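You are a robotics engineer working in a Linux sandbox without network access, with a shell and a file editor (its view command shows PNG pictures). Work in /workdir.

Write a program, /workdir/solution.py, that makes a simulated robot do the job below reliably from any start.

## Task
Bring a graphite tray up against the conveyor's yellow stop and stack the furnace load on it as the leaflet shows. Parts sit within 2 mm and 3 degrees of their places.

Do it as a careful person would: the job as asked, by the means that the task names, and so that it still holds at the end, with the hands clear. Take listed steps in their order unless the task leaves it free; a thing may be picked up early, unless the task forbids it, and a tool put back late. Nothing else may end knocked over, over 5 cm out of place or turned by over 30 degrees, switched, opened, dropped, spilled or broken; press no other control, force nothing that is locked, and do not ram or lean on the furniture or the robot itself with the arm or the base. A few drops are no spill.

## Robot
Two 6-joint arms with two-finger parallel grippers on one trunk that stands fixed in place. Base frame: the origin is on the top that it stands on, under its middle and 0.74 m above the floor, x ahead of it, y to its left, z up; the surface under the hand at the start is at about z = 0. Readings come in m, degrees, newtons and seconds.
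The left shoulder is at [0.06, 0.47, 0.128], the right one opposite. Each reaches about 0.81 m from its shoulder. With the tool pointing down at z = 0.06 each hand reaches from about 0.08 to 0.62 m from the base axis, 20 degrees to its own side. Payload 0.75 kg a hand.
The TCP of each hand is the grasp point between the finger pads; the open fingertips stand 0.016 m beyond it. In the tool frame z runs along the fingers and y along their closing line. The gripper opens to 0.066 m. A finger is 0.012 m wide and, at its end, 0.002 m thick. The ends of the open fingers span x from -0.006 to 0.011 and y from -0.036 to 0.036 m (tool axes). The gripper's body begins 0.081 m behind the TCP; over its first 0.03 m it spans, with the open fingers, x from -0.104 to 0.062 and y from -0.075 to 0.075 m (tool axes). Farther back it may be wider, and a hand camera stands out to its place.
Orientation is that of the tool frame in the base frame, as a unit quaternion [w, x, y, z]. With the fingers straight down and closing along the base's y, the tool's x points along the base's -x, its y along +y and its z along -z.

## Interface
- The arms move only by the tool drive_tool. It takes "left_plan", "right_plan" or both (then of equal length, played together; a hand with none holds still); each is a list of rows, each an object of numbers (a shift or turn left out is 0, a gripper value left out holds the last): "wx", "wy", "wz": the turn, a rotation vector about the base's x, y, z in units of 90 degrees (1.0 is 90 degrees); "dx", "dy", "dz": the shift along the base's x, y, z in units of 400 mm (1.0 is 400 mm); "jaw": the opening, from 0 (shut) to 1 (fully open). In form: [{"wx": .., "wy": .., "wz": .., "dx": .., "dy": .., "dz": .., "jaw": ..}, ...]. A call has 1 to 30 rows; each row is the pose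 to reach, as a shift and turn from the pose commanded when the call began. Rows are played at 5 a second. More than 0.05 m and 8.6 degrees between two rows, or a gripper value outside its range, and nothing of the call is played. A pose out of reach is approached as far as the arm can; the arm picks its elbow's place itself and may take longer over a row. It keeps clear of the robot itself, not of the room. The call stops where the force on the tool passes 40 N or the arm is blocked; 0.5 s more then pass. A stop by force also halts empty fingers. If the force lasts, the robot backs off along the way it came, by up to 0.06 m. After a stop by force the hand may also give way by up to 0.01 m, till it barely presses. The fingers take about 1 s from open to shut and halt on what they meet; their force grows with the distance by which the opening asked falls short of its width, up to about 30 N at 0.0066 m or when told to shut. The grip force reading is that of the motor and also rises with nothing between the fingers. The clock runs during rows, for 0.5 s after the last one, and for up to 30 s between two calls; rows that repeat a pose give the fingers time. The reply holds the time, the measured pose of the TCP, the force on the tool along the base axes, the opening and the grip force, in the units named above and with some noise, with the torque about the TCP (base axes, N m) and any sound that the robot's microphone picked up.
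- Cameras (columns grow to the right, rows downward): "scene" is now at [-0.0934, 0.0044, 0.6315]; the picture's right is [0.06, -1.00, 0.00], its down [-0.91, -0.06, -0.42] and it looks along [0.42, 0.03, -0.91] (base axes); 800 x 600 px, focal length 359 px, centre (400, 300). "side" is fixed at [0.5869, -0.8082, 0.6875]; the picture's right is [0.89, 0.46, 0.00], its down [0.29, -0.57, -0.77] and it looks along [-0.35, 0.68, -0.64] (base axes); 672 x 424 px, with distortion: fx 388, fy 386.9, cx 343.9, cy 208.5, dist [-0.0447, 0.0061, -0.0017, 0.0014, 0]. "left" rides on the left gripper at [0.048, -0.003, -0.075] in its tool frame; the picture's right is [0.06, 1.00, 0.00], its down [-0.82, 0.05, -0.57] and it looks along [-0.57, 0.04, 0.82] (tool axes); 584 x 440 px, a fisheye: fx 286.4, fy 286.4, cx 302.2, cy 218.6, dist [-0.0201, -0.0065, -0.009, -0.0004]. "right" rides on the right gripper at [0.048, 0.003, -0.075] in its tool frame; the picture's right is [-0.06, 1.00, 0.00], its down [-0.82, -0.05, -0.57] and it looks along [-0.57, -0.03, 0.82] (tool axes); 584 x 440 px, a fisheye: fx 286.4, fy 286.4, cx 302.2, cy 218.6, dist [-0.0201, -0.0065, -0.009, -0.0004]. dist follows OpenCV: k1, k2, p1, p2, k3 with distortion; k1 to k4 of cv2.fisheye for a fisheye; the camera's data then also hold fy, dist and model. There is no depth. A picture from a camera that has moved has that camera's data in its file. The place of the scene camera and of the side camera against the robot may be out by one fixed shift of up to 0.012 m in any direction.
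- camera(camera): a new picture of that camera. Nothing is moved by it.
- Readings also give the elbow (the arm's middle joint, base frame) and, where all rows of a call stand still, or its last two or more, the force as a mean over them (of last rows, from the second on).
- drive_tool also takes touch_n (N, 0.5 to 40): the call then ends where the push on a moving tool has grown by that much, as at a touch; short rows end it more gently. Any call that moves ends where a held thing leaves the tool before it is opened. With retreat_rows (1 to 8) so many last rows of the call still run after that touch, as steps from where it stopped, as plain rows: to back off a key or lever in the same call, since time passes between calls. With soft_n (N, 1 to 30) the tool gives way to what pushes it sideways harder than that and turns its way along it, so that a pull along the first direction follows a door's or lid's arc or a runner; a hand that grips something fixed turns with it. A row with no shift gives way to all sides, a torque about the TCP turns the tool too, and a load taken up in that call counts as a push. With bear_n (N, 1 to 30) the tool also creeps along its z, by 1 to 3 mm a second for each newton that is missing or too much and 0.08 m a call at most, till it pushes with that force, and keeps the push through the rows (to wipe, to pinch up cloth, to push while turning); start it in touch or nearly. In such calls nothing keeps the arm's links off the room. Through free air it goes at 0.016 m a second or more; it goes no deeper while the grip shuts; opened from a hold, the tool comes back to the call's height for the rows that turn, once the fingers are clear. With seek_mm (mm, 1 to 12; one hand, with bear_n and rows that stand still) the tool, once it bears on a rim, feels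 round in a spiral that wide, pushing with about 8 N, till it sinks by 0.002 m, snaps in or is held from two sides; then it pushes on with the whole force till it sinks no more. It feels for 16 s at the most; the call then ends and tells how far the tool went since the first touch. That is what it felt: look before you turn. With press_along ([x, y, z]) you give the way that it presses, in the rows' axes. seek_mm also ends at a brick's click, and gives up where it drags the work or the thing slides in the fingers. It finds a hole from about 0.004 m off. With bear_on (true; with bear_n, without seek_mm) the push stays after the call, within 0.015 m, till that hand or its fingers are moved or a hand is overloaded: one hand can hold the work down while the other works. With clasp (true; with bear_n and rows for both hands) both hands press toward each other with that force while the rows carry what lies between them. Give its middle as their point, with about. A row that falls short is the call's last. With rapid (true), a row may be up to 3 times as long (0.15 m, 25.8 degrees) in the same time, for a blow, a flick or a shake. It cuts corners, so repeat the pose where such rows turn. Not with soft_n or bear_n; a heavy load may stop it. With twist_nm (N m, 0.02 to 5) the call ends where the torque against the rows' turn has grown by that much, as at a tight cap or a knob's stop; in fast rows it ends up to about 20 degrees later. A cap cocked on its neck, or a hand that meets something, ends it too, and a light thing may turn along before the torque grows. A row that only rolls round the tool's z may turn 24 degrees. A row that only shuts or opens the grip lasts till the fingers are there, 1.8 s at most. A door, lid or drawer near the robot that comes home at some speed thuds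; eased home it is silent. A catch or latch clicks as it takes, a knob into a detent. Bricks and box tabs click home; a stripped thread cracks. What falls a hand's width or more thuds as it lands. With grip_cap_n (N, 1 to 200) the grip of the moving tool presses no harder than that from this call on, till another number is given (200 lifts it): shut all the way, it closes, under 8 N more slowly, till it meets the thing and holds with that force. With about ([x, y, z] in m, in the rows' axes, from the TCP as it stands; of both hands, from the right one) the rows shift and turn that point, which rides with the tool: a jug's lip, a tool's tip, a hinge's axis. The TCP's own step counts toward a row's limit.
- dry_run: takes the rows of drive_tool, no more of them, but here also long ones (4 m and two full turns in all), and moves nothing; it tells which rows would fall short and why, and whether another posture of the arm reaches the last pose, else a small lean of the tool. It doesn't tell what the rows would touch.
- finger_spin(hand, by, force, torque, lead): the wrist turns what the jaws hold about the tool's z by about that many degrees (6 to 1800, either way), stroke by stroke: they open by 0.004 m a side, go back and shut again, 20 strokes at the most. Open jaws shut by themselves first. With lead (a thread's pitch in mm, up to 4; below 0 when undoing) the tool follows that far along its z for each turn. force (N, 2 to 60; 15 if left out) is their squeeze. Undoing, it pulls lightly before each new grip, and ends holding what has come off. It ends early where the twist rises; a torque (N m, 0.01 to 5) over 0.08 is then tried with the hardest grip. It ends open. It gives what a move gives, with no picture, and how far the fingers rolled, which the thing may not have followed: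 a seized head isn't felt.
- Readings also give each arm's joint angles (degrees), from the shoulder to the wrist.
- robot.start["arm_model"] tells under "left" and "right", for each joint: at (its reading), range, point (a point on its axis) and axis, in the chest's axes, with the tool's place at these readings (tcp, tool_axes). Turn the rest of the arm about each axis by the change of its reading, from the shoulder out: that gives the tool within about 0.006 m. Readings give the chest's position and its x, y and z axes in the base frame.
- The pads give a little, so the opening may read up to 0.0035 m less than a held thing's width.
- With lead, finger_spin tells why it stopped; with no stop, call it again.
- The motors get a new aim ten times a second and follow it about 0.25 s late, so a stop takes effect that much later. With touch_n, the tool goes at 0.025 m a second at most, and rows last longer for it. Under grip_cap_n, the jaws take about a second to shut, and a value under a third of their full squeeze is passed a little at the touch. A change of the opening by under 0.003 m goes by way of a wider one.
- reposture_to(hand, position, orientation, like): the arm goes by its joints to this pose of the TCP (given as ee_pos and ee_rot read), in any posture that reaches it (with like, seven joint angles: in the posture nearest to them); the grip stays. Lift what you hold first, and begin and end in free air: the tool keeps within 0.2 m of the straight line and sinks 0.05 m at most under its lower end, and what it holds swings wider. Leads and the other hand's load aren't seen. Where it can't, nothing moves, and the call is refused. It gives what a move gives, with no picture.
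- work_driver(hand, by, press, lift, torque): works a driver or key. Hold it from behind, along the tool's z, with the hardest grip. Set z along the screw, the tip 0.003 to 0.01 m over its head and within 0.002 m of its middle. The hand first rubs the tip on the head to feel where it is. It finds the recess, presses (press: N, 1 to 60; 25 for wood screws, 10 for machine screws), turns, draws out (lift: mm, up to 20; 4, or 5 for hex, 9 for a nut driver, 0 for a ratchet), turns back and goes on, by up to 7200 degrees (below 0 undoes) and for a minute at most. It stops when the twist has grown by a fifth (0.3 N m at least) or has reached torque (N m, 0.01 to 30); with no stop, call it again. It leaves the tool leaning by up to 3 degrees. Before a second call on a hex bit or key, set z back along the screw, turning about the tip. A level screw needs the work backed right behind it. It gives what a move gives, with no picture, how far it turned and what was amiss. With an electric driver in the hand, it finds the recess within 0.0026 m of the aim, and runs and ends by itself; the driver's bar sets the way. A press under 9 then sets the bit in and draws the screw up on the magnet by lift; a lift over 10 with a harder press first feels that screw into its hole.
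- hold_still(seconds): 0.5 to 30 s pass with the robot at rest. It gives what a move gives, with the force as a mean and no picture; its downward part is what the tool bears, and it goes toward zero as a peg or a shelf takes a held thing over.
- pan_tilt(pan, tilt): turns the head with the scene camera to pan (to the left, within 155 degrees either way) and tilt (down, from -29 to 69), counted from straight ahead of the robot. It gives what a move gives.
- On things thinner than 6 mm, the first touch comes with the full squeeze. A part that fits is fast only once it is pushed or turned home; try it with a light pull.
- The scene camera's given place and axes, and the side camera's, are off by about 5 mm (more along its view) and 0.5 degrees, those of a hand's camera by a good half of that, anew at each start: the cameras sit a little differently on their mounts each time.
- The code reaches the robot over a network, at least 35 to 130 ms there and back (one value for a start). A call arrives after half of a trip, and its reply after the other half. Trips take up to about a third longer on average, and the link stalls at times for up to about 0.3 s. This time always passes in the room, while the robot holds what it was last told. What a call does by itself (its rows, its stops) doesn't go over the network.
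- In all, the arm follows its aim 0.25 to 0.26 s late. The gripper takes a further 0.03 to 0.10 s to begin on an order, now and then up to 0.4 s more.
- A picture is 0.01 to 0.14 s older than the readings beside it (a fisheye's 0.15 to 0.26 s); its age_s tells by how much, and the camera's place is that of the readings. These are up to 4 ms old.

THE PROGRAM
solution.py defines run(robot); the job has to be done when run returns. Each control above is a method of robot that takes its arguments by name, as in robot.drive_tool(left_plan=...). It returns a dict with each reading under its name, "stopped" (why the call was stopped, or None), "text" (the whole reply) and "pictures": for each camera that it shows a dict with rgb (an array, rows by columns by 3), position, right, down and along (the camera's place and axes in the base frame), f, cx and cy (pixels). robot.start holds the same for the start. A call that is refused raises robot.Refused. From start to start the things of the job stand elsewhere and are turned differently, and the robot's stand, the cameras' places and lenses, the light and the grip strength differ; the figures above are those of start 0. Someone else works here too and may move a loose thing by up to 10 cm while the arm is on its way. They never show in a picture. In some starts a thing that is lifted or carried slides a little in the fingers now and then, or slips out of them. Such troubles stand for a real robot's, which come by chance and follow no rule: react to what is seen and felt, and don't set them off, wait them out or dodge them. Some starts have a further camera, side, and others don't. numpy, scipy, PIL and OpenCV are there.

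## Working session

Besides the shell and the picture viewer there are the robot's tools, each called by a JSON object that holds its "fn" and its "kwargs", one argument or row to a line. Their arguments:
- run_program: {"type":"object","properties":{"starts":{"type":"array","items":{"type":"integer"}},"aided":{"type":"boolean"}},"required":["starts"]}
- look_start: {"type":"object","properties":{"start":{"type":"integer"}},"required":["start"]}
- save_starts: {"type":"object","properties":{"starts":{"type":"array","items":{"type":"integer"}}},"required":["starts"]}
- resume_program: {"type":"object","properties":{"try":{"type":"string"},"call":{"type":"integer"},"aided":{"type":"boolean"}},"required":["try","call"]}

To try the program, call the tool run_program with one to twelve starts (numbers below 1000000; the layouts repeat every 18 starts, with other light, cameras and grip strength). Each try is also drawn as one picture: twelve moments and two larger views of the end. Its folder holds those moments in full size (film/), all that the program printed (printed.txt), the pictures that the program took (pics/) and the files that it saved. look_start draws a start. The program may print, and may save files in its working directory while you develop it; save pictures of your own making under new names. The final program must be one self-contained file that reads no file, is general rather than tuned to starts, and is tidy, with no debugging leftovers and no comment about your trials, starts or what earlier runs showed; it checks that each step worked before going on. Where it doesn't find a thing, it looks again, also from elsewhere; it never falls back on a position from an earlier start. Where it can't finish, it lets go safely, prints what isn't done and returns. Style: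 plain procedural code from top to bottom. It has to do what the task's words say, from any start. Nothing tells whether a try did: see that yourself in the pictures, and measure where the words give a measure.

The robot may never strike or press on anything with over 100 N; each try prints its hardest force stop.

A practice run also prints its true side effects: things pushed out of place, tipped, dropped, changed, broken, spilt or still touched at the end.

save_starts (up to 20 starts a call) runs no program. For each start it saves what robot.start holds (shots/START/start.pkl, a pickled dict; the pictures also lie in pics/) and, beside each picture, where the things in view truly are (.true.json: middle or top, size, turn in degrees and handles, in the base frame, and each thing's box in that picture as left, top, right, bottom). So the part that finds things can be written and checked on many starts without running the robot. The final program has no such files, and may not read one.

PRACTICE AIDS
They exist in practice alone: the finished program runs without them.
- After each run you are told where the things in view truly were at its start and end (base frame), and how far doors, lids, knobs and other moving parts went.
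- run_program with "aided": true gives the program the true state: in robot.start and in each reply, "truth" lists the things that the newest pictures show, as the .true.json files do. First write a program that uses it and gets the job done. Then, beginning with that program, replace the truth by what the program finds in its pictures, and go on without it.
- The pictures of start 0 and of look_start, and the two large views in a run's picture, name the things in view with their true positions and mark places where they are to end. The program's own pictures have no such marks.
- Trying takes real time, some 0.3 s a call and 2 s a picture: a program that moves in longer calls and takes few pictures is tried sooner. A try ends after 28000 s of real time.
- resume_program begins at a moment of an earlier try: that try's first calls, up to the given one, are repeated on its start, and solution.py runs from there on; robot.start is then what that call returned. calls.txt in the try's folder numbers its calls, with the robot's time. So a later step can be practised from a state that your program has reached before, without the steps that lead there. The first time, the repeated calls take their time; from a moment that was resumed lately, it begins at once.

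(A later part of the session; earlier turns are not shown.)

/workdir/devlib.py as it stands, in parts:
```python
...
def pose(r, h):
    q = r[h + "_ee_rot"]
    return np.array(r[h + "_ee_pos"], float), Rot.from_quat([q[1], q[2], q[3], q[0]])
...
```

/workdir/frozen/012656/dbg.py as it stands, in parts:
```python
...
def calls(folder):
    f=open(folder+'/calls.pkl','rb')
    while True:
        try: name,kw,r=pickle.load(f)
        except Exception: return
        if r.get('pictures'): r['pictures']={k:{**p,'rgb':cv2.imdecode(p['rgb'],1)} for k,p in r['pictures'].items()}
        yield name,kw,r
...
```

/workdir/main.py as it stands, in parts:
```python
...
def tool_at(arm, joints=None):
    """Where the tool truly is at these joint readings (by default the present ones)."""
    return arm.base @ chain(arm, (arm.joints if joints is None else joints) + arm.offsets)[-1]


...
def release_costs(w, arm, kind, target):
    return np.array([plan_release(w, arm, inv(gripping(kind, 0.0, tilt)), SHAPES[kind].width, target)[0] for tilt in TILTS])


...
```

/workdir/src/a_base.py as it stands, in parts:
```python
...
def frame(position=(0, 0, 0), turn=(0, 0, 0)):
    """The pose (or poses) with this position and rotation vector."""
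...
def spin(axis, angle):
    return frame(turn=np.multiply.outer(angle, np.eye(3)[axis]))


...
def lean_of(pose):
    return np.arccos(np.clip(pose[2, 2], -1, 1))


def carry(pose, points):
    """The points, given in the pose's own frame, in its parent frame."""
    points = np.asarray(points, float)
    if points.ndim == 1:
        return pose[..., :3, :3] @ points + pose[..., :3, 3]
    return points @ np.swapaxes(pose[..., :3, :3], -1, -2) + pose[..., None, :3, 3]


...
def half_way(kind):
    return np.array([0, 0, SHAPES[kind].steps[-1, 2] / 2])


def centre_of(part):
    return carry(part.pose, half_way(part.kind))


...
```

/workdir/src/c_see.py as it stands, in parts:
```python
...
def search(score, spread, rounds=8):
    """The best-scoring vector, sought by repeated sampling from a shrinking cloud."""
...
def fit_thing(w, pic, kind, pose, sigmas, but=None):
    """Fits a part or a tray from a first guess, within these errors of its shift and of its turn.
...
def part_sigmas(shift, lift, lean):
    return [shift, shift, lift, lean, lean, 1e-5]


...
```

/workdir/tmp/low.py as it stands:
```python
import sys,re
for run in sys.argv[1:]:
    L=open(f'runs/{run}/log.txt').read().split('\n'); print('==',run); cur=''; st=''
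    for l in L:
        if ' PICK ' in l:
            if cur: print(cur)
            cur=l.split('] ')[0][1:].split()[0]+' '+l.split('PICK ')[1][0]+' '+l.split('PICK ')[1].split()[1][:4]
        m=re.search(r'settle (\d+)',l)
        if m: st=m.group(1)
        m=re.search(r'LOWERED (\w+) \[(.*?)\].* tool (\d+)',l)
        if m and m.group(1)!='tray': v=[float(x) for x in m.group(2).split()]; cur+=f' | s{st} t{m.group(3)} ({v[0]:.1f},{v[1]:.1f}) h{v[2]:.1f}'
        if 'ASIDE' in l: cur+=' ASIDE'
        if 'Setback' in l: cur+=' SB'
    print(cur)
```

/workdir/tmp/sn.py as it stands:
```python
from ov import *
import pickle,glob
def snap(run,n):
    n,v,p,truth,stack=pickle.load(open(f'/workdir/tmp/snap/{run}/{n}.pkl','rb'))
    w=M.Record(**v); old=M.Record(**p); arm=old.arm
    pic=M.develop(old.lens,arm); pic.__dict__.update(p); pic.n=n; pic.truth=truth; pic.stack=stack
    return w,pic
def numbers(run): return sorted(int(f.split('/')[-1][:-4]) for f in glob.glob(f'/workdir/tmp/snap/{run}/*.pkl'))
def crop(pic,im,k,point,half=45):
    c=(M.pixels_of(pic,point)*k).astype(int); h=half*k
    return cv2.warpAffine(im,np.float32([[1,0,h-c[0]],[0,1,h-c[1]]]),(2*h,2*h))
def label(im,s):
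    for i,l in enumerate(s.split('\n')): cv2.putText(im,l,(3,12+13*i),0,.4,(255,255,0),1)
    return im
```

View /workdir/tmp/m.png

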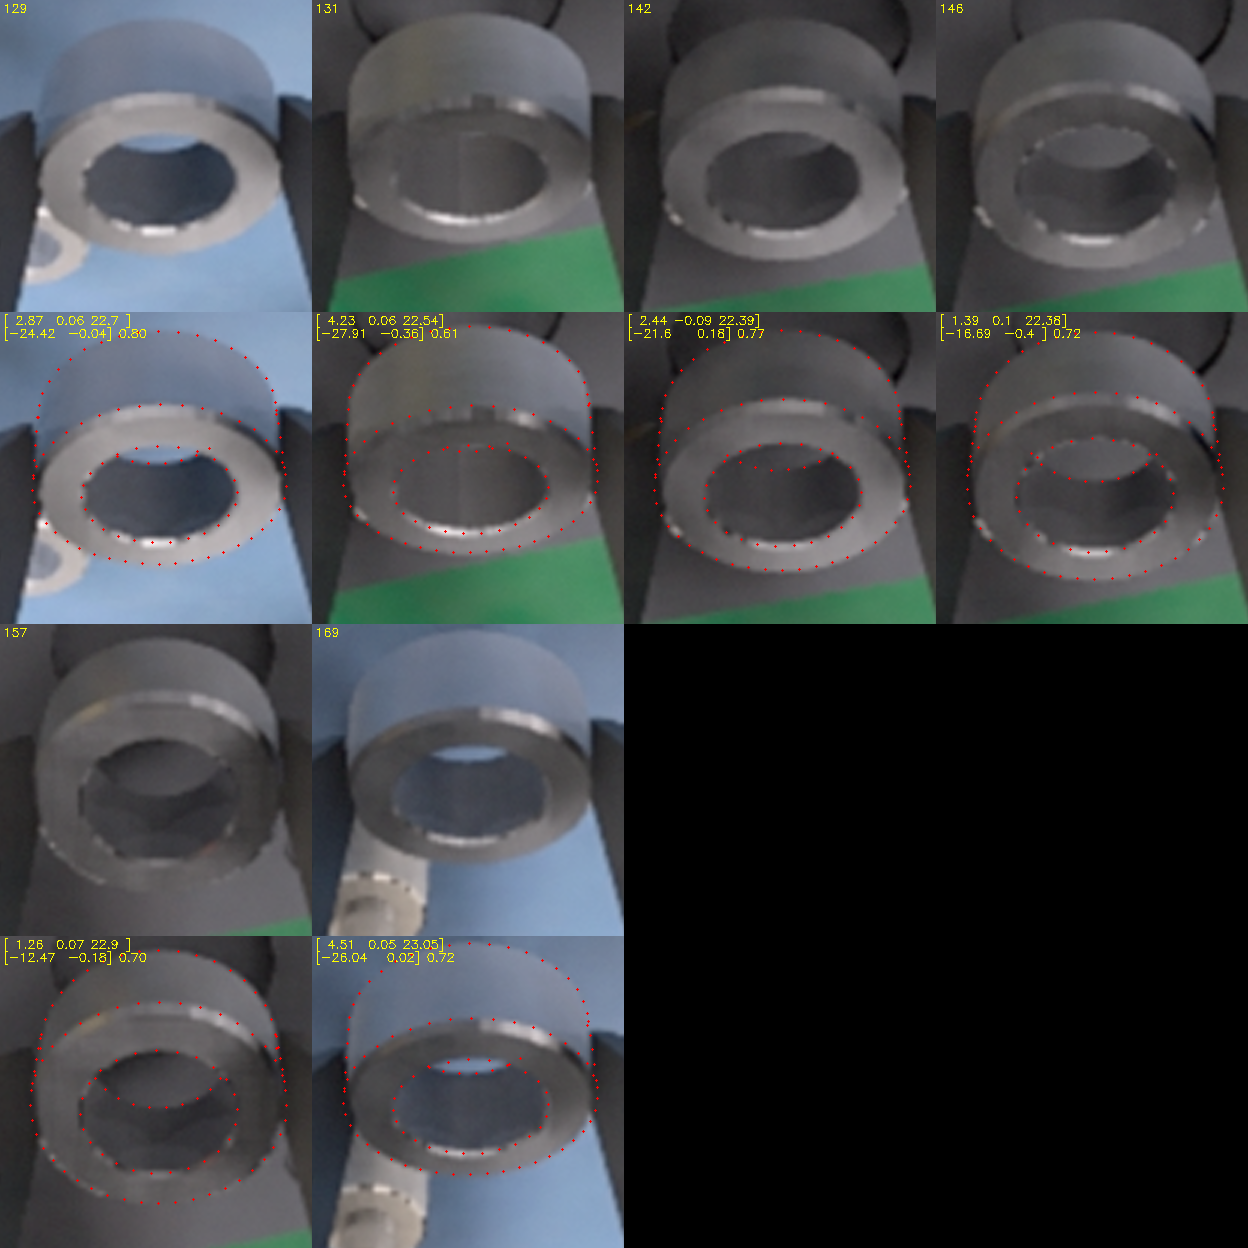

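```bash
cd /workdir && cat > tmp/t_dep.py <<'EOF'
from sn import *
import collections
R=collections.defaultdict(list)
for run in sys.argv[1:]:
    for n in numbers(run):
        w,pic=snap(run,n)
        if n<100 or not pic.fitted or pic.arm.holds or (run=='015_start41' and n>375) or (run=='015_start43' and n>230) or (run=='015_start40' and n>410): continue
        for p in [p for p in w.parts if p.place and p.place.tray.index in pic.trays]:
            if p.place.tray is w.lower and w.upper.pose[2,3]>.07: continue
            t=pic.trays[p.place.tray.index]@p.place.seat
            d=carry(t,M.half_way(p.kind))-pic.pose[:3,3]; span=norm(d)
            if span>.19: continue
            f=M.fit_thing(w,pic,p.kind,t,M.part_sigmas(3*MM,3*MM,4*DEG),p)
            if f.sight<.85 or f.match<.7: continue
            e=M.centre_of(f)-carry(t,M.half_way(p.kind)); ob=np.degrees(np.arccos(-d[2]/span))
            fw=np.r_[d[:2],0]/norm(d[:2])
            R[run[-2:],p.kind].append((span*1000,ob,e@d/span*1000,e[2]*1000,e@fw*1000,np.degrees(f.pose[:3,2]@fw)))
for k,v in R.items():
    v=np.array(v); print(k,len(v),'span,ob,along,z,fw,lean  mean',v.mean(0).round(2),'sd',v.std(0).round(2))
for kind in M.SHAPES:
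    v=np.vstack([np.array(x) for k,x in R.items() if k[1]==kind])
    for a,b in ((0,20),(20,30),(30,40),(40,50),(50,70)):
        s=v[(v[:,1]>a)&(v[:,1]<=b)]
        if len(s): print(kind,a,b,len(s),s.mean(0).round(2),s.std(0).round(2))
EOF
python3 tmp/t_dep.py 015_start36 015_start40 015_start41 015_start43; python3 tmp/low.py 013_start36 013_start40 013_start41 013_start43 | grep -v SB | cut -c1-150
```

```text
('36', 'ring') 21 span,ob,along,z,fw,lean  mean [160.48  33.22  -0.67   0.55  -0.37  -0.08] sd [12.84  5.79  0.76  0.71  0.38  0.77]
('36', 'post') 8 span,ob,along,z,fw,lean  mean [150.15  27.43  -1.13   1.17  -0.36  -0.36] sd [12.16  9.9   0.75  0.59  0.58  0.31]
('36', 'bush') 17 span,ob,along,z,fw,lean  mean [160.1   31.09  -0.73   0.67  -0.37  -1.64] sd [12.92  9.53  0.64  0.62  0.37  0.83]
('40', 'ring') 19 span,ob,along,z,fw,lean  mean [163.3   39.58  -0.4    0.41  -0.14  -0.24] sd [15.92 13.4   1.08  0.67  0.98  0.81]
('40', 'post') 1 span,ob,along,z,fw,lean  mean [143.46  16.36   0.29  -0.47  -0.54   0.89] sd [0. 0. 0. 0. 0. 0.]
('41', 'ring') 27 span,ob,along,z,fw,lean  mean [159.26  27.92  -0.42   0.31  -0.31  -0.24] sd [12.68  6.66  0.64  0.6   0.4   0.54]
('41', 'post') 8 span,ob,along,z,fw,lean  mean [158.08  31.63  -1.15   1.33  -0.13  -0.67] sd [15.33  9.84  1.46  1.04  1.05  0.83]
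('43', 'ring') 8 span,ob,along,z,fw,lean  mean [163.81  34.97  -1.35   1.26  -0.54   0.42] sd [16.27  8.55  0.8   0.68  0.55  0.26]
ring 0 20 9 [147.33  18.29  -0.47   0.49  -0.     0.37] [3.19 1.25 0.49 0.43 0.66 0.63]
ring 20 30 15 [147.93  25.68  -1.02   0.87  -0.56   0.2 ] [9.57 3.12 0.41 0.47 0.32 0.32]
ring 30 40 34 [163.67  33.21  -0.58   0.44  -0.39  -0.18] [10.16  2.31  0.72  0.71  0.34  0.7 ]
ring 40 50 12 [175.07  43.5   -0.64   0.47  -0.43  -0.36] [11.28  2.53  1.1   0.91  0.66  0.63]
ring 50 70 5 [174.49  56.42   0.64  -0.09   0.69  -1.08] [11.97  6.51  1.35  0.65  1.19  0.42]
post 0 20 7 [143.85  17.66  -1.29   1.16  -0.61  -0.02] [3.98 1.02 1.   1.05 0.24 0.45]
post 30 40 6 [158.35  32.13  -1.58   1.47  -0.65  -0.8 ] [11.86  1.19  0.64  0.57  0.47  0.86]
post 40 50 4 [163.07  43.11   0.15   0.65   0.91  -0.61] [18.08  2.32  1.25  0.87  0.84  0.35]
bush 0 20 1 [155.36   6.76   0.12  -0.21  -0.74  -0.45] [0. 0. 0. 0. 0. 0.]
bush 20 30 6 [153.29  25.14  -0.63   0.52  -0.35  -1.19] [12.66  4.2   0.32  0.38  0.31  0.44]
bush 30 40 6 [161.28  33.35  -1.07   1.    -0.42  -2.24] [7.14 2.27 0.85 0.77 0.45 0.96]
bush 40 50 4 [169.73  42.71  -0.61   0.61  -0.24  -1.7 ] [14.92  2.89  0.31  0.34  0.28  0.3 ]
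== 013_start36
84 l ring | s5 t19 (0.2,0.5) h0.4
106 r ring | s3 t16 (0.2,-0.6) h1.2
126 r ring | s3 t11 (-0.4,-0.6) h-0.2
146 r ring | s4 t6 (0.1,-1.1) h1.3
166 r ring | s4 t1 (-0.0,-0.1) h0.4
187 r ring | s2 t1 (0.4,-0.4) h1.4
205 r post | s1 t1 (-0.2,-0.2) h0.1 ASIDE
222 l post | s3 t1 (-0.5,0.1) h-1.0
242 r post | s3 t25 (0.1,-0.5) h0.9
292 r post | s3 t1 (-0.5,0.4) h0.2
426 r ring | s1 t1 (0.5,0.1) h0.9 ASIDE
523 l ring | s1 t5 (0.3,-2.5) h3.4 ASIDE
591 l ring | s4 t5 (0.1,0.4) h1.4
618 r ring | s1 t0 (0.7,0.6) h2.1 ASIDE
765 r ring | s1 t0 (1.0,0.7) h2.5 ASIDE
781 r ring | s3 t1 (0.2,0.0) h1.4
923 r ring | s1 t1 (1.0,0.5) h2.1 ASIDE
939 r ring | s2 t1 (0.4,0.1) h1.2
987 r ring | s1 t1 (0.3,0.6) h1.7 ASIDE
1221 r ring | s1 t0 (-0.2,0.9) h1.5 ASIDE
1305 r ring | s1 t2 (0.8,1.1) h2.5 ASIDE
1460 r ring | s1 t0 (0.9,0.9) h2.6 ASIDE
1477 r ring | s4 t1 (0.1,-0.2) h0.5
1527 r ring | s1 t1 (1.4,0.7) h2.6 ASIDE
== 013_start40
82 l ring | s7 t6 (0.7,-0.3) h1.3
107 r ring | s4 t29 (0.2,0.4) h2.5 | s8 t23 (-0.3,0.6) h1.4
143 r ring | s2 t25 (0.2,0.3) h0.6
162 r ring | s4 t15 (0.4,-0.1) h1.4
183 r ring | s2 t10 (-0.5,0.1) h1.1
202 r ring | s4 t10 (0.7,0.0) h1.7
250 l post | s3 t1 (0.5,-1.0) h-0.0
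270 r post | s1 t1 (1.9,-0.0) h0.4 ASIDE
289 l post | s5 t1 (0.3,-0.2) h1.6
373 l ring | s1 t2 (1.4,-1.0) h1.7 ASIDE
420 l ring | s2 t4 (-0.3,-1.5) h1.4 ASIDE
523 l ring | s1 t1 (-1.5,0.2) h1.4 ASIDE
581 l ring | s5 t4 (0.7,-0.8) h2.9 | s3 t4 (1.0,-1.2) h1.6
608 l ring | s4 t1 (0.8,-0.7) h1.7
659 l ring | s1 t5 (-0.4,-0.0) h1.8
683 r post | s3 t10 (-0.1,-0.2) h0.4
772 l ring | s1 t3 (-0.1,-1.3) h1.5 ASIDE
972 l ring | s1 t4 (1.8,-1.1) h1.9 ASIDE
1225 l ring | s1 t4 (0.0,-0.8) h2.0 ASIDE
1242 l ring | s3 t1 (0.2,-0.2) h2.1
1275 l ring | s1 t1 (0.8,-2.3) h2.0 ASIDE
1318 l ring | s5 t1 (0.9,-0.1) h1.9
1359 l ring | s1 t1 (1.3,-0.4) h2.2 ASIDE
1406 l ring | s6 t1 (0.1,-0.4) h1.6
== 013_start41
67 l bush | s1 t7 (0.5,0.4) h-0.4 ASIDE
132 r ring | s1 t14 (0.0,0.2) h0.8
152 r ring | s3 t5 (0.0,-0.2) h1.0
172 r ring | s6 t5 (-0.1,0.4) h0.6
194 r ring | s1 t1 (0.8,0.1) h0.5
211 r ring | s2 t0 (-0.6,-0.2) h0.9
229 r ring | s3 t5 (0.3,0.1) h1.2
248 r post | s8 t26 (-0.1,0.7) h0.7
271 r post | s4 t15 (0.1,-0.3) h0.6
324 r post | s2 t0 (0.4,-0.0) h-0.1
399 l ring | s2 t5 (1.1,-1.8) h1.5 ASIDE
509 l ring | s1 t3 (-0.2,-1.7) h1.4 ASIDE
525 l ring | s2 t9 (0.5,-0.6) h2.0
566 l ring | s1 t10 (1.0,0.1) h0.5 ASIDE
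808 l ring | s1 t1 (-1.1,-2.2) h1.4 ASIDE
877 l ring | s1 t3 (-0.6,-1.9) h1.2 ASIDE
949 l ring | s1 t10 (0.8,-0.6) h1.1 ASIDE
1142 l post | s1 t1 (-0.3,0.2) h0.5 ASIDE
== 013_start43
83 r ring | s3 t20 (0.2,1.1) h2.6 | s8 t14 (-0.3,-0.1) h1.7
114 r ring | s3 t15 (0.2,-0.2) h1.4
133 r ring | s5 t16 (0.4,0.6) h1.0
170 r ring | s6 t6 (0.1,-0.0) h1.4
193 r ring | s3 t0 (0.1,0.4) h1.2
212 r ring | s2 t5 (-0.5,-0.1) h1.6
232 r post | s1 t1 (0.0,0.1) h0.7 ASIDE
249 l post | s3 t1 (-0.4,0.2) h-1.0
270 r post | s4 t25 (0.1,-0.3) h0.9
323 r post | s4 t0 (0.2,0.0) h-0.6
423 l ring | s1 t4 (2.1,-1.2) h2.1 ASIDE
441 l ring | s4 t4 (0.5,-0.5) h1.7
```

```bash
cd /workdir && sed -n 198,209p runs/015_start36/log.txt | cut -c1-160; cat > tmp/t_rel.py <<'EOF'
from sn import *
w,pic=snap('015_start36',210)
arm=pic.arm; print(arm.holds and arm.grip)
t=w.lower.pose@frame((-.048,-.058,-.003))
for a in w.arms: print(a.name,M.release_costs(w,a,'ring',t))
for tips in (6,5,4,3,2):
    M.SHAPES['ring'].tips=tips*MM; print(tips,M.release_costs(w,arm,'ring',t))
EOF
python3 tmp/t_rel.py
```

```text
[202 418s] travel right [ 413.21 -167.77   72.42] q [ 38. -54.  73.   7.  71. -32.] miss [ 0.04 -0.14 -0.08  0.02  0.   -0.26]
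[203 418s] photo right True off [-0.8  0.9 -1.5] [0.91 0.75] [100  77] {}
[203 418s] parts 16 bbbbbbppppr
[205 422s] settle 1 miss [0.7  0.25 0.85] bias [-0.01 -0.87 -0.39 -0.09 -0.04  0.17]
[206 422s] photo right False off  [0.99 0.77] [36 77] {}
[206 422s]   last look 1.00 0.73 [ 1.23  3.03 -1.91]
[208 426s] descend miss [-1.22  0.66  0.59] [0.19 0.04 0.26] tilt 0
[209 428s] CLOSED ring 28.1 grip [ 0.23  0.   19.21] [ 0.01  0.   -1.  ]
[211 430s] photo right False off  [0.99 0.  ] [16  0] {}
[211 430s] inhand True [ 0.49 -0.07 16.95] [0.11 0.71] grasp [ 0.49 -0.07 16.95]
Setback: the ring cannot be set down as it is held.
[213 437s] travel right [ 350.47 -189.73   51.95] q [ 41. -63.  91.   8.  62.   0.] miss [ 0.15  0.37 -0.15 -0.13  0.21  0.23]Traceback (most recent call last):
  File "/workdir/tmp/t_rel.py", line 2, in <module>
    w,pic=snap('015_start36',210)
          ~~~~^^^^^^^^^^^^^^^^^^^
  File "/workdir/tmp/sn.py", line 4, in snap
    n,v,p,truth,stack=pickle.load(open(f'/workdir/tmp/snap/{run}/{n}.pkl','rb'))
                                  ~~~~^^^^^^^^^^^^^^^^^^^^^^^^^^^^^^^^^^^^^^^^^
FileNotFoundError: [Errno 2] No such file or directory: '/workdir/tmp/snap/015_start36/210.pkl'
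```

```bash
cd /workdir && cat > tmp/t_close.py <<'EOF'
import sys; sys.path.insert(0,'/workdir')
import dbg,numpy as np,re
np.set_printoptions(suppress=True,precision=1,linewidth=200)
for run in sys.argv[1:]:
    C=[(n,k,{a:b for a,b in r.items() if a!='pictures'}) for n,k,r in dbg.calls('runs/'+run)]
    L=open(f'runs/{run}/log.txt').read().split('\n')
    for i,l in enumerate(L):
        if 'CLOSED' in l and 'tray' not in l:
            n=int(l[1:].split()[0]); h=list(C[n][1])[0].split('_')[0]
            p=[np.array(C[j][2][h+'_ee_pos'])*1000 for j in (n-1,n)]
            g=lambda key,a,b:next((x for x in L[a:b] if key in x),'')
            ih=g('inhand',i,i+4); ll=g('last look',i-4,i); de=g('descend',i-2,i)
            print(run[-2:],n,h[0],l.split()[3],'close moved',p[1]-p[0],'F',np.array(C[n-1][2][h+'_ft_force']),'| last',ll.split('look')[-1],'| miss',re.findall(r'\[.*?\]',de)[1],de.split()[-1],'| grasp',re.findall(r'\[.*?\]',l)[1],'inhand',re.findall(r'\[.*?\]',ih)[1:2])
EOF
python3 tmp/t_close.py 015_start36 015_start43 015_start41 015_start40 | cut -c1-230
```

```text
36 104 l ring close moved [ 0.5 -0.3 -0.1] F [-1.4  9.5  1.5] | last  1.00 0.80 [-0.17  0.28  0.4 ] | miss [0.25 1.7  0.9 ] 20 | grasp [ 3.28  0.   22.81] inhand ['[ 3.34 -0.13 22.13]']
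36 127 r ring close moved [-0.4 -0.2 -0.3] F [-0.7  0.4  2.6] | last  1.00 0.60 [ 0.21 -0.08  0.62] | miss [-2.44 -1.9  -1.79] 15 | grasp [-0.5   0.   20.63] inhand ['[-1.7  -0.23 20.61]']
36 149 r ring close moved [-0.1  0.  -0.2] F [0.2 1.  1.6] | last  1.00 0.68 [ 0.06 -0.13  0.93] | miss [-1.69 -0.78 -0.93] 10 | grasp [ 1.06  0.   21.08] inhand ['[ 0.82  0.02 20.51]']
36 169 r ring close moved [-0.1 -0.2 -0.7] F [0.1 0.6 1.5] | last  1.00 0.81 [-0.01 -0.23  0.42] | miss [-0.66  1.11  0.16] 5 | grasp [ 2.01  0.   21.39] inhand ['[ 1.83 -0.2  20.92]']
36 188 r ring close moved [-0.2 -0.7 -0.7] F [-1.6 -0.9  1.5] | last  1.00 0.66 [ 2.73  1.81 -3.15] | miss [-0.89  1.15  0.7 ] 0 | grasp [ 1.47  0.   22.06] inhand ['[ 1.54 -0.05 21.59]']
36 209 r ring close moved [-1.6 -1.5 -3.4] F [1.6 0.3 2.8] | last  1.00 0.73 [ 1.23  3.03 -1.91] | miss [-1.22  0.66  0.59] 0 | grasp [ 0.23  0.   19.21] inhand ['[ 0.49 -0.07 16.95]']
36 227 r ring close moved [-1.  -0.9 -1.8] F [0.1 0.1 2. ] | last  1.00 0.72 [ 2.34  2.47 -2.84] | miss [-1.25  1.47  0.75] 0 | grasp [ 0.66  0.   21.01] inhand ['[ 0.5  -0.14 20.27]']
36 253 r post close moved [-0.6  0.  -1. ] F [0.8 0.3 2.5] | last  1.00 0.87 [0.39 0.28 0.17] | miss [-0.37  1.34  0.39] 0 | grasp [ 1.8   0.   34.42] inhand ['[ 0.91 -0.42 34.08]']
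36 272 l post close moved [-0.2  2.1 -1.9] F [-0.1 -1.   2.7] | last  1.00 0.78 [-0.21  0.3  -0.4 ] | miss [ 0.85 -0.01 -0.33] 0 | grasp [-0.16  0.   32.64] inhand ['[ 0.64 -0.18 32.66]']
36 293 r post close moved [-0.1  0.8 -0.4] F [1.  1.2 3.8] | last  1.00 0.80 [ 0.37 -0.1   0.48] | miss [-0.18 -1.34  0.82] 25 | grasp [ 9.64  0.   33.72] inhand ['[ 8.66 -0.35 34.12]']
36 314 r post close moved [-0.2  0.  -0.1] F [0.1 1.1 1.6] | last  1.00 0.83 [ 0.77  0.5  -0.37] | miss [-1.65  0.7  -0.58] 0 | grasp [ 0.33  0.   34.32] inhand ['[-0.94 -0.42 34.21]']
36 336 r post close moved [-1.7 -1.3 -4.4] F [1.  0.9 2.7] | last  1.00 0.87 [0.61 0.35 1.16] | miss [-1.45  1.68  0.26] 0 | grasp [-0.47  0.   30.85] inhand ['[-1.84 -0.48 30.73]']
36 397 r bush close moved [1.1 1.4 0.7] F [-5.1 -2.6  2. ] | last  1.00 0.61 [-1.65 -0.7   1.55] | miss [-1.9  -0.08  1.13] 25 | grasp [ 7.16  0.   27.14] inhand ['[ 6.66 -0.13 26.83]']
36 421 r bush close moved [1.4 0.5 0.3] F [-1.  -0.1  1.9] | last  1.00 0.66 [-0.36  0.41  1.34] | miss [-2.68  0.61  0.24] 15 | grasp [ 3.97  0.   26.96] inhand ['[ 3.16 -0.39 26.65]']
36 440 r bush close moved [1.2 0.  0. ] F [-0.4 -1.   2.6] | last  1.00 0.65 [-0.46 -0.3   0.94] | miss [-1.61  0.64  1.38] 15 | grasp [ 4.86  0.   27.67] inhand ['[ 4.72 -0.4  27.76]']
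36 459 r bush close moved [-0.1 -0.4 -0.4] F [-0.1  0.   1.6] | last  1.00 0.81 [-0.1   0.25  0.65] | miss [-0.69  0.71 -0.82] 5 | grasp [ 2.04  0.   25.4 ] inhand ['[ 2.2  -0.64 22.88]']
36 481 r bush close moved [-0.3  0.1 -1. ] F [0.5 0.5 2. ] | last  1.00 0.73 [0.09 0.08 0.92] | miss [-1.62 -0.07  0.34] 5 | grasp [ 2.2   0.   25.85] inhand ['[ 1.57 -0.2  24.86]']
36 502 r bush close moved [-0.2 -0.1 -0.4] F [ 0.8 -0.2  3. ] | last  1.00 0.84 [-0.13  0.4  -0.39] | miss [0.6  1.18 5.82] 10 | grasp [ 0.21  0.   31.91] inhand ['[-0.91 -0.14 32.04]']
43 95 r ring close moved [ 0.5 -0.1 -0.4] F [-1.3  0.3  3.1] | last  1.00 0.78 [ 0.28 -0.5   0.69] | miss [-2.53 -1.22  0.97] 20 | grasp [ 2.02  0.   22.89] inhand ['[-0.38  0.02 23.68]']
43 132 r ring close moved [0.3 0.2 0. ] F [ 0.7 -1.2  1.3] | last  1.00 0.75 [-0.39 -0.1   0.62] | miss [-1.34 -1.72 -0.53] 15 | grasp [ 1.87  0.   21.68] inhand ['[ 1.59  0.24 21.61]']
43 152 r ring close moved [-0.3 -0.3 -0.5] F [-0.1 -0.6  2.3] | last  1.00 0.76 [ 0.12 -0.02 -0.04] | miss [-0.88 -0.46 -0.37] 15 | grasp [ 2.2   0.   21.25] inhand ['[ 1.8   0.01 21.05]']
43 172 r ring close moved [-0.1  0.1 -0.2] F [-0.6  0.3  2.3] | last  1.00 0.84 [-0.06 -0.23  1.23] | miss [-1.64  0.92 -1.07] 5 | grasp [ 1.37  0.   20.8 ] inhand ['[ 0.54 -0.3  20.32]']
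43 193 r ring close moved [ 0.1 -0.6 -0.9] F [-0.8  0.3  3. ] | last  1.00 0.63 [ 0.51 -0.36  1.84] | miss [ 0.4  -0.52  1.07] 0 | grasp [ 0.78  0.   22.18] inhand ['[ 1.46  0.06 18.63]']
43 219 r ring close moved [-0.1 -0.1  0. ] F [-0.4  0.7  3.3] | last  1.00 0.68 [ 2.52  2.17 -1.56] | miss [-0.5   0.31 -0.23] 5 | grasp [ 0.96  0.   21.74] inhand ['[ 0.14 -0.12 20.65]']
43 245 l ring close moved [ 0.6  0.2 -1. ] F [-0.5 -1.6  1.6] | last  1.00 0.66 [-0.26  0.44  0.27] | miss [-0.02  0.31  0.86] 0 | grasp [ 1.48  0.   21.88] inhand ['[ 3.23 -0.25 18.54]']
41 53 l bush close moved [ 0.   0.6 -1.3] F [-3.3  3.1  0.9] | last  0.86 0.84 [-0.    0.69 -1.65] | miss [ 0.84  1.05 -0.56] 5 | grasp [ 3.46  0.   24.57] inhand ['[ 4.42 -0.33 25.58]']
41 118 r ring close moved [ 0.3  0.7 -0.1] F [-0.6  0.8  3. ] | last  1.00 0.72 [0.18 0.37 0.58] | miss [ 0.45 -1.74  0.41] 15 | grasp [ 3.05  0.   22.23] inhand ['[ 1.99  0.04 22.05]']
41 138 r ring close moved [ 0.1 -0.7 -0.9] F [-0.2 -0.1  1.9] | last  1.00 0.71 [ 0.2   0.34 -0.32] | miss [ 0.94 -0.76 -0.26] 5 | grasp [ 1.06  0.   20.91] inhand ['[ 0.57  0.13 20.91]']
41 157 r ring close moved [-0.5 -0.1 -0.4] F [0.  1.1 2.8] | last  1.00 0.80 [-0.65  0.37  1.64] | miss [-0.76 -1.47 -0.16] 5 | grasp [ 0.71  0.   21.56] inhand ['[ 0.8   0.08 20.8 ]']
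41 178 r ring close moved [-0.3 -0.1 -0.4] F [-0.6  0.   1.1] | last  1.00 0.71 [ 1.96  1.61 -1.32] | miss [ 1.13 -1.2   0.22] 0 | grasp [ 1.44  0.   21.83] inhand ['[ 1.12  0.07 20.85]']
41 199 r ring close moved [ 0.1 -0.1  0.1] F [-0.3 -1.3  0.3] | last  1.00 0.68 [-0.01  0.02  0.72] | miss [-0.41 -1.29 -0.61] 0 | grasp [ 0.31  0.   21.51] inhand ['[ 1.02  0.05 18.16]']
41 220 r ring close moved [-0.6 -0.4 -1.3] F [0.1 0.6 1.5] | last  1.00 0.78 [-0.45 -0.09  0.06] | miss [ 0.48 -1.26  0.5 ] 0 | grasp [ 0.18  0.   21.22] inhand ['[ 0.22  0.09 20.94]']
41 248 r ring close moved [-0.5  0.2 -0.1] F [-0.9  0.1  2.6] | last  1.00 0.76 [0.08 0.12 0.35] | miss [ 0.02 -1.67 -1.17] 0 | grasp [ 0.49  0.   20.73] inhand ['[ 0.05  0.06 20.  ]']
41 274 r post close moved [1.2 0.2 0.8] F [-5.2 -1.1  0.2] | last  1.00 0.75 [ 0.27 -0.06  0.  ] | miss [-1.42 -0.29  1.22] 25 | grasp [10.68  0.   35.13] inhand ['[ 9.77 -0.07 35.39]']
41 294 r post close moved [ 0.   0.4 -0.5] F [ 0.4 -0.7  2.4] | last  1.00 0.77 [-0.03  0.04  0.35] | miss [0.83 0.54 0.99] 15 | grasp [ 7.76  0.   34.62] inhand ['[ 7.27 -0.16 34.53]']
41 314 r post close moved [-0.1  0.1 -0.2] F [-0.1 -0.4  1.3] | last  1.00 0.85 [-0.01  0.02  0.42] | miss [-1.15  0.67 -0.85] 0 | grasp [ 0.76  0.   33.94] inhand ['[ 0.61 -0.13 33.87]']
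41 335 r post close moved [-0.1  0.1 -0.2] F [-0.3 -0.2  1.6] | last  1.00 0.76 [ 1.   -0.74 -0.11] | miss [-0.43  0.13  0.21] 0 | grasp [ 1.02  0.   35.03] inhand ['[-0.13  0.04 34.91]']
41 461 l ring close moved [ 0.   0.  -0.1] F [ 0.6 -0.8  2.8] | last  0.84 0.78 [-1.03 -0.83 -0.41] | miss [ 1.63  0.3  -0.26] 0 | grasp [ 2.65  0.   21.71] inhand ['[ 2.61 -0.18 21.31]']
40 106 l ring close moved [ 0.2  0.2 -0.2] F [ 1.  -2.1  2.4] | last  1.00 0.75 [-2.21 -1.44 -1.23] | miss [0.58 0.72 0.47] 0 | grasp [ 0.84  0.   22.29] inhand ['[ 2.04  0.1  19.38]']
40 127 r ring close moved [ 0.9  0.1 -0.1] F [-2.2 -3.1 -0.5] | last  1.00 0.82 [ 0.35 -0.06  0.11] | miss [-1.22 -0.51  0.55] 25 | grasp [ 4.09  0.   22.04] inhand ['[ 2.89  0.06 22.64]']
40 192 l ring close moved [ 0.2  0.1 -0.3] F [ 0.1 -1.4  2.3] | last  1.00 0.70 [-0.35 -0.1   0.32] | miss [ 0.76  0.34 -0.93] 0 | grasp [ 1.82  0.   20.77] inhand ['[ 1.82  0.   20.77]']
40 213 l ring close moved [ 0.   0.4 -0.5] F [-0.1 -1.7  2.1] | last  1.00 0.85 [-0.17 -0.22  0.7 ] | miss [ 1.2  -1.11  1.2 ] 0 | grasp [ 3.24  0.   22.73] inhand ['[ 3.47 -0.11 21.87]']
40 236 r ring close moved [0.4 0.7 0.2] F [-1.6 -1.5  2.1] | last  1.00 0.78 [-0.51 -0.32  0.39] | miss [0.21 2.31 1.61] 25 | grasp [ 7.72  0.   21.99] inhand ['[ 5.62  0.11 22.4 ]']
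40 256 r ring close moved [-0.1  0.6 -0.1] F [ 0.  -0.7  1.8] | last  1.00 0.77 [-0.06 -0.13  0.02] | miss [-1.52 -0.34  1.31] 15 | grasp [ 3.33  0.   23.16] inhand ['[ 0.85 -0.31 23.17]']
40 278 r ring close moved [-0.3 -0.7 -1.1] F [ 0.2 -0.6  0.9] | last  1.00 0.79 [ 0.2  -0.2   0.45] | miss [-2.67 -1.75 -0.03] 10 | grasp [-0.46  0.   21.33] inhand ['[-1.12 -0.07 21.23]']
40 298 r ring close moved [-1.1  0.4 -1.3] F [0.2 0.9 1.4] | last  1.00 0.86 [ 0.01 -0.35  0.17] | miss [ 0.3  -0.03 -0.63] 10 | grasp [ 3.11  0.   19.96] inhand ['[ 3.56  0.01 19.94]']
40 329 l post close moved [ 0.1  0.1 -0.1] F [-1.8  2.3  1. ] | last  1.00 0.86 [ 0.27 -0.37 -0.34] | miss [ 1.27  1.58 -1.77] 0 | grasp [ 3.4   0.   33.13] inhand ['[ 2.85 -0.43 33.1 ]']
40 353 r post close moved [-0.2  0.1 -0.2] F [ 1.1 -0.6  3. ] | last  1.00 0.90 [-0.44 -0.3   0.3 ] | miss [-0.56  0.99 -0.48] 0 | grasp [ 1.48  0.   34.33] inhand ['[ 1.87 -0.36 33.96]']
40 374 l post close moved [ 0.1  0.2 -0.9] F [-0.4 -0.5  1.7] | last  1.00 0.78 [-0.11  0.05 -0.36] | miss [ 2.2   1.34 -0.1 ] 0 | grasp [ 0.91  0.   33.98] inhand ['[ 0.9  -0.03 34.29]']
40 424 l post close moved [ 0.2  0.1 -0.2] F [0.4 0.5 1.9] | last  1.00 0.81 [-0.07 -0.13  0.03] | miss [1.45 0.47 0.29] 0 | grasp [ 1.73  0.   35.07] inhand ['[ 1.64 -0.01 35.57]']
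40 448 r post close moved [-0.2 -0.1 -0.7] F [-0.2  0.8  1.7] | last  1.00 0.89 [ 0.21 -0.23  0.43] | miss [-1.13 -0.19 -0.2 ] 5 | grasp [ 2.22  0.   34.13] inhand ['[ 1.7  -0.64 34.03]']
40 469 r post close moved [-0.4  0.4 -0.1] F [-2.3 -3.2  1.3] | last  1.00 0.89 [ 0.02 -0.06 -0.87] | miss [-2.46 -0.04 -3.47] 0 | grasp [-0.05  0.   31.48] inhand ['[ 0.01 -0.16 31.83]']
```

```bash
cd /workdir && cat > tmp/t_reg.py <<'EOF'
import sys,re,numpy as np,collections
np.set_printoptions(suppress=True,precision=2,linewidth=200)
R=collections.defaultdict(list)
fl=lambda s:np.array([float(x) for x in s.split()])
for run in sys.argv[1:]:
    L=open(f'runs/{run}/log.txt').read().split('\n'); ih=None
    for i,l in enumerate(L):
        if 'Setback' in l and run.startswith('013') and int(L[i-1][1:].split()[0] if L[i-1].startswith('[') else 0)>300: break
        if 'inhand True' in l: a=re.findall(r'\[(.*?)\]',l); ih=fl(a[1]),fl(a[2]),fl(a[3])
        m=re.search(r'LOWERED (\w+) \[(.*?)\].* tool (\d+)',l)
        if m and m.group(1)!='tray' and ih is not None:
            nxt=' '.join(L[i+1:i+3])
            if 'inhand' in nxt or 'ASIDE' in nxt or 'Setback' in nxt: continue
            h=fl(m.group(2))[2]; t=np.radians(int(m.group(3)))
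            d=(ih[2]-ih[0])@np.array([np.sin(t),0,np.cos(t)])
            if abs(h)<3: R[m.group(1)].append((d,h,np.degrees(t),int(run[-2:])))
for k,v in R.items():
    v=np.array(v); b=v[np.abs(v[:,0])>1e-6]; A=np.c_[np.ones(len(b)),b[:,0],b[:,2]/20]
    c=np.linalg.lstsq(A,b[:,1],rcond=None)[0]; print(k,len(b),'h = ',c,'res',(b[:,1]-A@c).std(),'raw',b[:,1].std(),'d mean/sd',b[:,0].mean(),b[:,0].std(),'pic only',v[np.abs(v[:,0])<=1e-6][:,1])
    for s in np.unique(v[:,3]): print('  ',s,v[v[:,3]==s][:,1].mean().round(2),(v[:,3]==s).sum())
EOF
python3 tmp/t_reg.py 013_start36 013_start40 013_start41 013_start43 015_start36 015_start40 015_start41 015_start43
```

```text
ring 47 h =  [ 1.39 -0.54 -0.21] res 0.42387702941094824 raw 0.46268343602699213 d mean/sd 0.49996737228742344 0.33392409368132775 pic only []
   36.0 0.75 12
   40.0 1.17 12
   41.0 0.84 12
   43.0 1.36 11
post 21 h =  [0.24 0.3  0.24] res 0.7872699936889398 raw 0.8040605566030504 d mean/sd -0.009224872741493487 0.2684697195562578 pic only [0.85]
   36.0 0.35 8
   40.0 0.47 6
   41.0 0.39 6
   43.0 -0.08 2
bush 5 h =  [ 0.18  2.01 -0.95] res 0.5873431873317372 raw 0.755433650296305 d mean/sd 0.5072583843239501 0.19829363581982917 pic only [1.67]
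   36.0 0.74 6
```

```bash
cd /workdir && cat > tmp/t_off.py <<'EOF'
from sn import *
import collections
R=collections.defaultdict(list)
for run in sys.argv[1:]:
    seen=set()
    for n in numbers(run):
        w,pic=snap(run,n)
        if pic.stack[0]!='seat' or pic.arm.holds or (run.startswith('013') and n>330) or (run=='015_start41' and n>375) or (run=='015_start43' and n>230): continue
        tool=M.tool_at(pic.arm); ps=[p for p in w.parts if p.place]
        p=min(ps,key=lambda p:norm(M.centre_of(p)-carry(tool,(0,0,.06))))
        T=pic.truth; c=M.centre_of(p)
        tp=[t for t in T if p.kind in t['name'] and norm(np.array(t['centre'])-c)<.015]
        tt=[t for t in T if 'tray' in t['name'] and norm(np.array(t['centre'])-p.place.tray.pose[:3,3]-(0,0,.007))<.015]
        if not tp or not tt: continue
        yaw=np.radians(tt[0]['yaw']+90); e=np.array(tp[0]['centre'])[:2]-tt[0]['centre'][:2]-(M.spin(2,yaw)@p.place.seat)[:2,3]
        fw=-tool[:2,0]/norm(tool[:2,0]); sd=np.array([-fw[1],fw[0]])
        R[p.kind].append((180-np.degrees(M.lean_of(tool)),e@fw*1000,e@sd*1000,pic.arm.index))
print(tp[0])
for k,v in R.items():
    v=np.array(v)
    for a,b in ((0,3),(3,12),(12,18),(18,40)):
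        s=v[(v[:,0]>=a)&(v[:,0]<b)]
        if len(s): print(k,a,b,len(s),s.mean(0),s.std(0))
EOF
python3 tmp/t_off.py 013_start36 013_start40 013_start41 013_start43 015_start36 015_start40 015_start41 015_start43
```

```text
{'name': 'thick iron ring', 'centre': [0.349, -0.028, 0.057], 'size': [0.03, 0.03, 0.014], 'yaw': -131.0, 'tilt': 0, 'foot_top_z': [0.05, 0.064]}
ring 0 3 13 [0.67 0.2  0.11 0.85] [0.29 0.74 0.57 0.36]
ring 3 12 17 [6.31 0.06 0.32 0.94] [2.21 0.77 0.55 0.24]
ring 12 18 12 [14.19  0.38  0.16  1.  ] [0.54 0.57 0.5  0.  ]
ring 18 40 5 [21.71  0.7   0.46  0.6 ] [2.37 0.72 0.41 0.49]
post 0 3 7 [ 1.05 -0.37  0.3   0.14] [0.38 0.78 0.66 0.35]
post 12 18 2 [14.89 -0.47 -0.18  1.  ] [1.37 0.47 0.18 0.  ]
post 18 40 2 [24.48  0.63 -0.33  1.  ] [0.3  0.63 0.33 0.  ]
bush 0 3 1 [ 2.31 -0.86 -0.51  1.  ] [0. 0. 0. 0.]
bush 3 12 2 [ 6.77 -0.5  -0.57  1.  ] [3.09 0.9  0.35 0.  ]
bush 12 18 2 [13.71  0.36  0.08  1.  ] [0.25 0.88 0.77 0.  ]
bush 18 40 1 [24.27 -0.34 -1.37  1.  ] [0. 0. 0. 0.]
```

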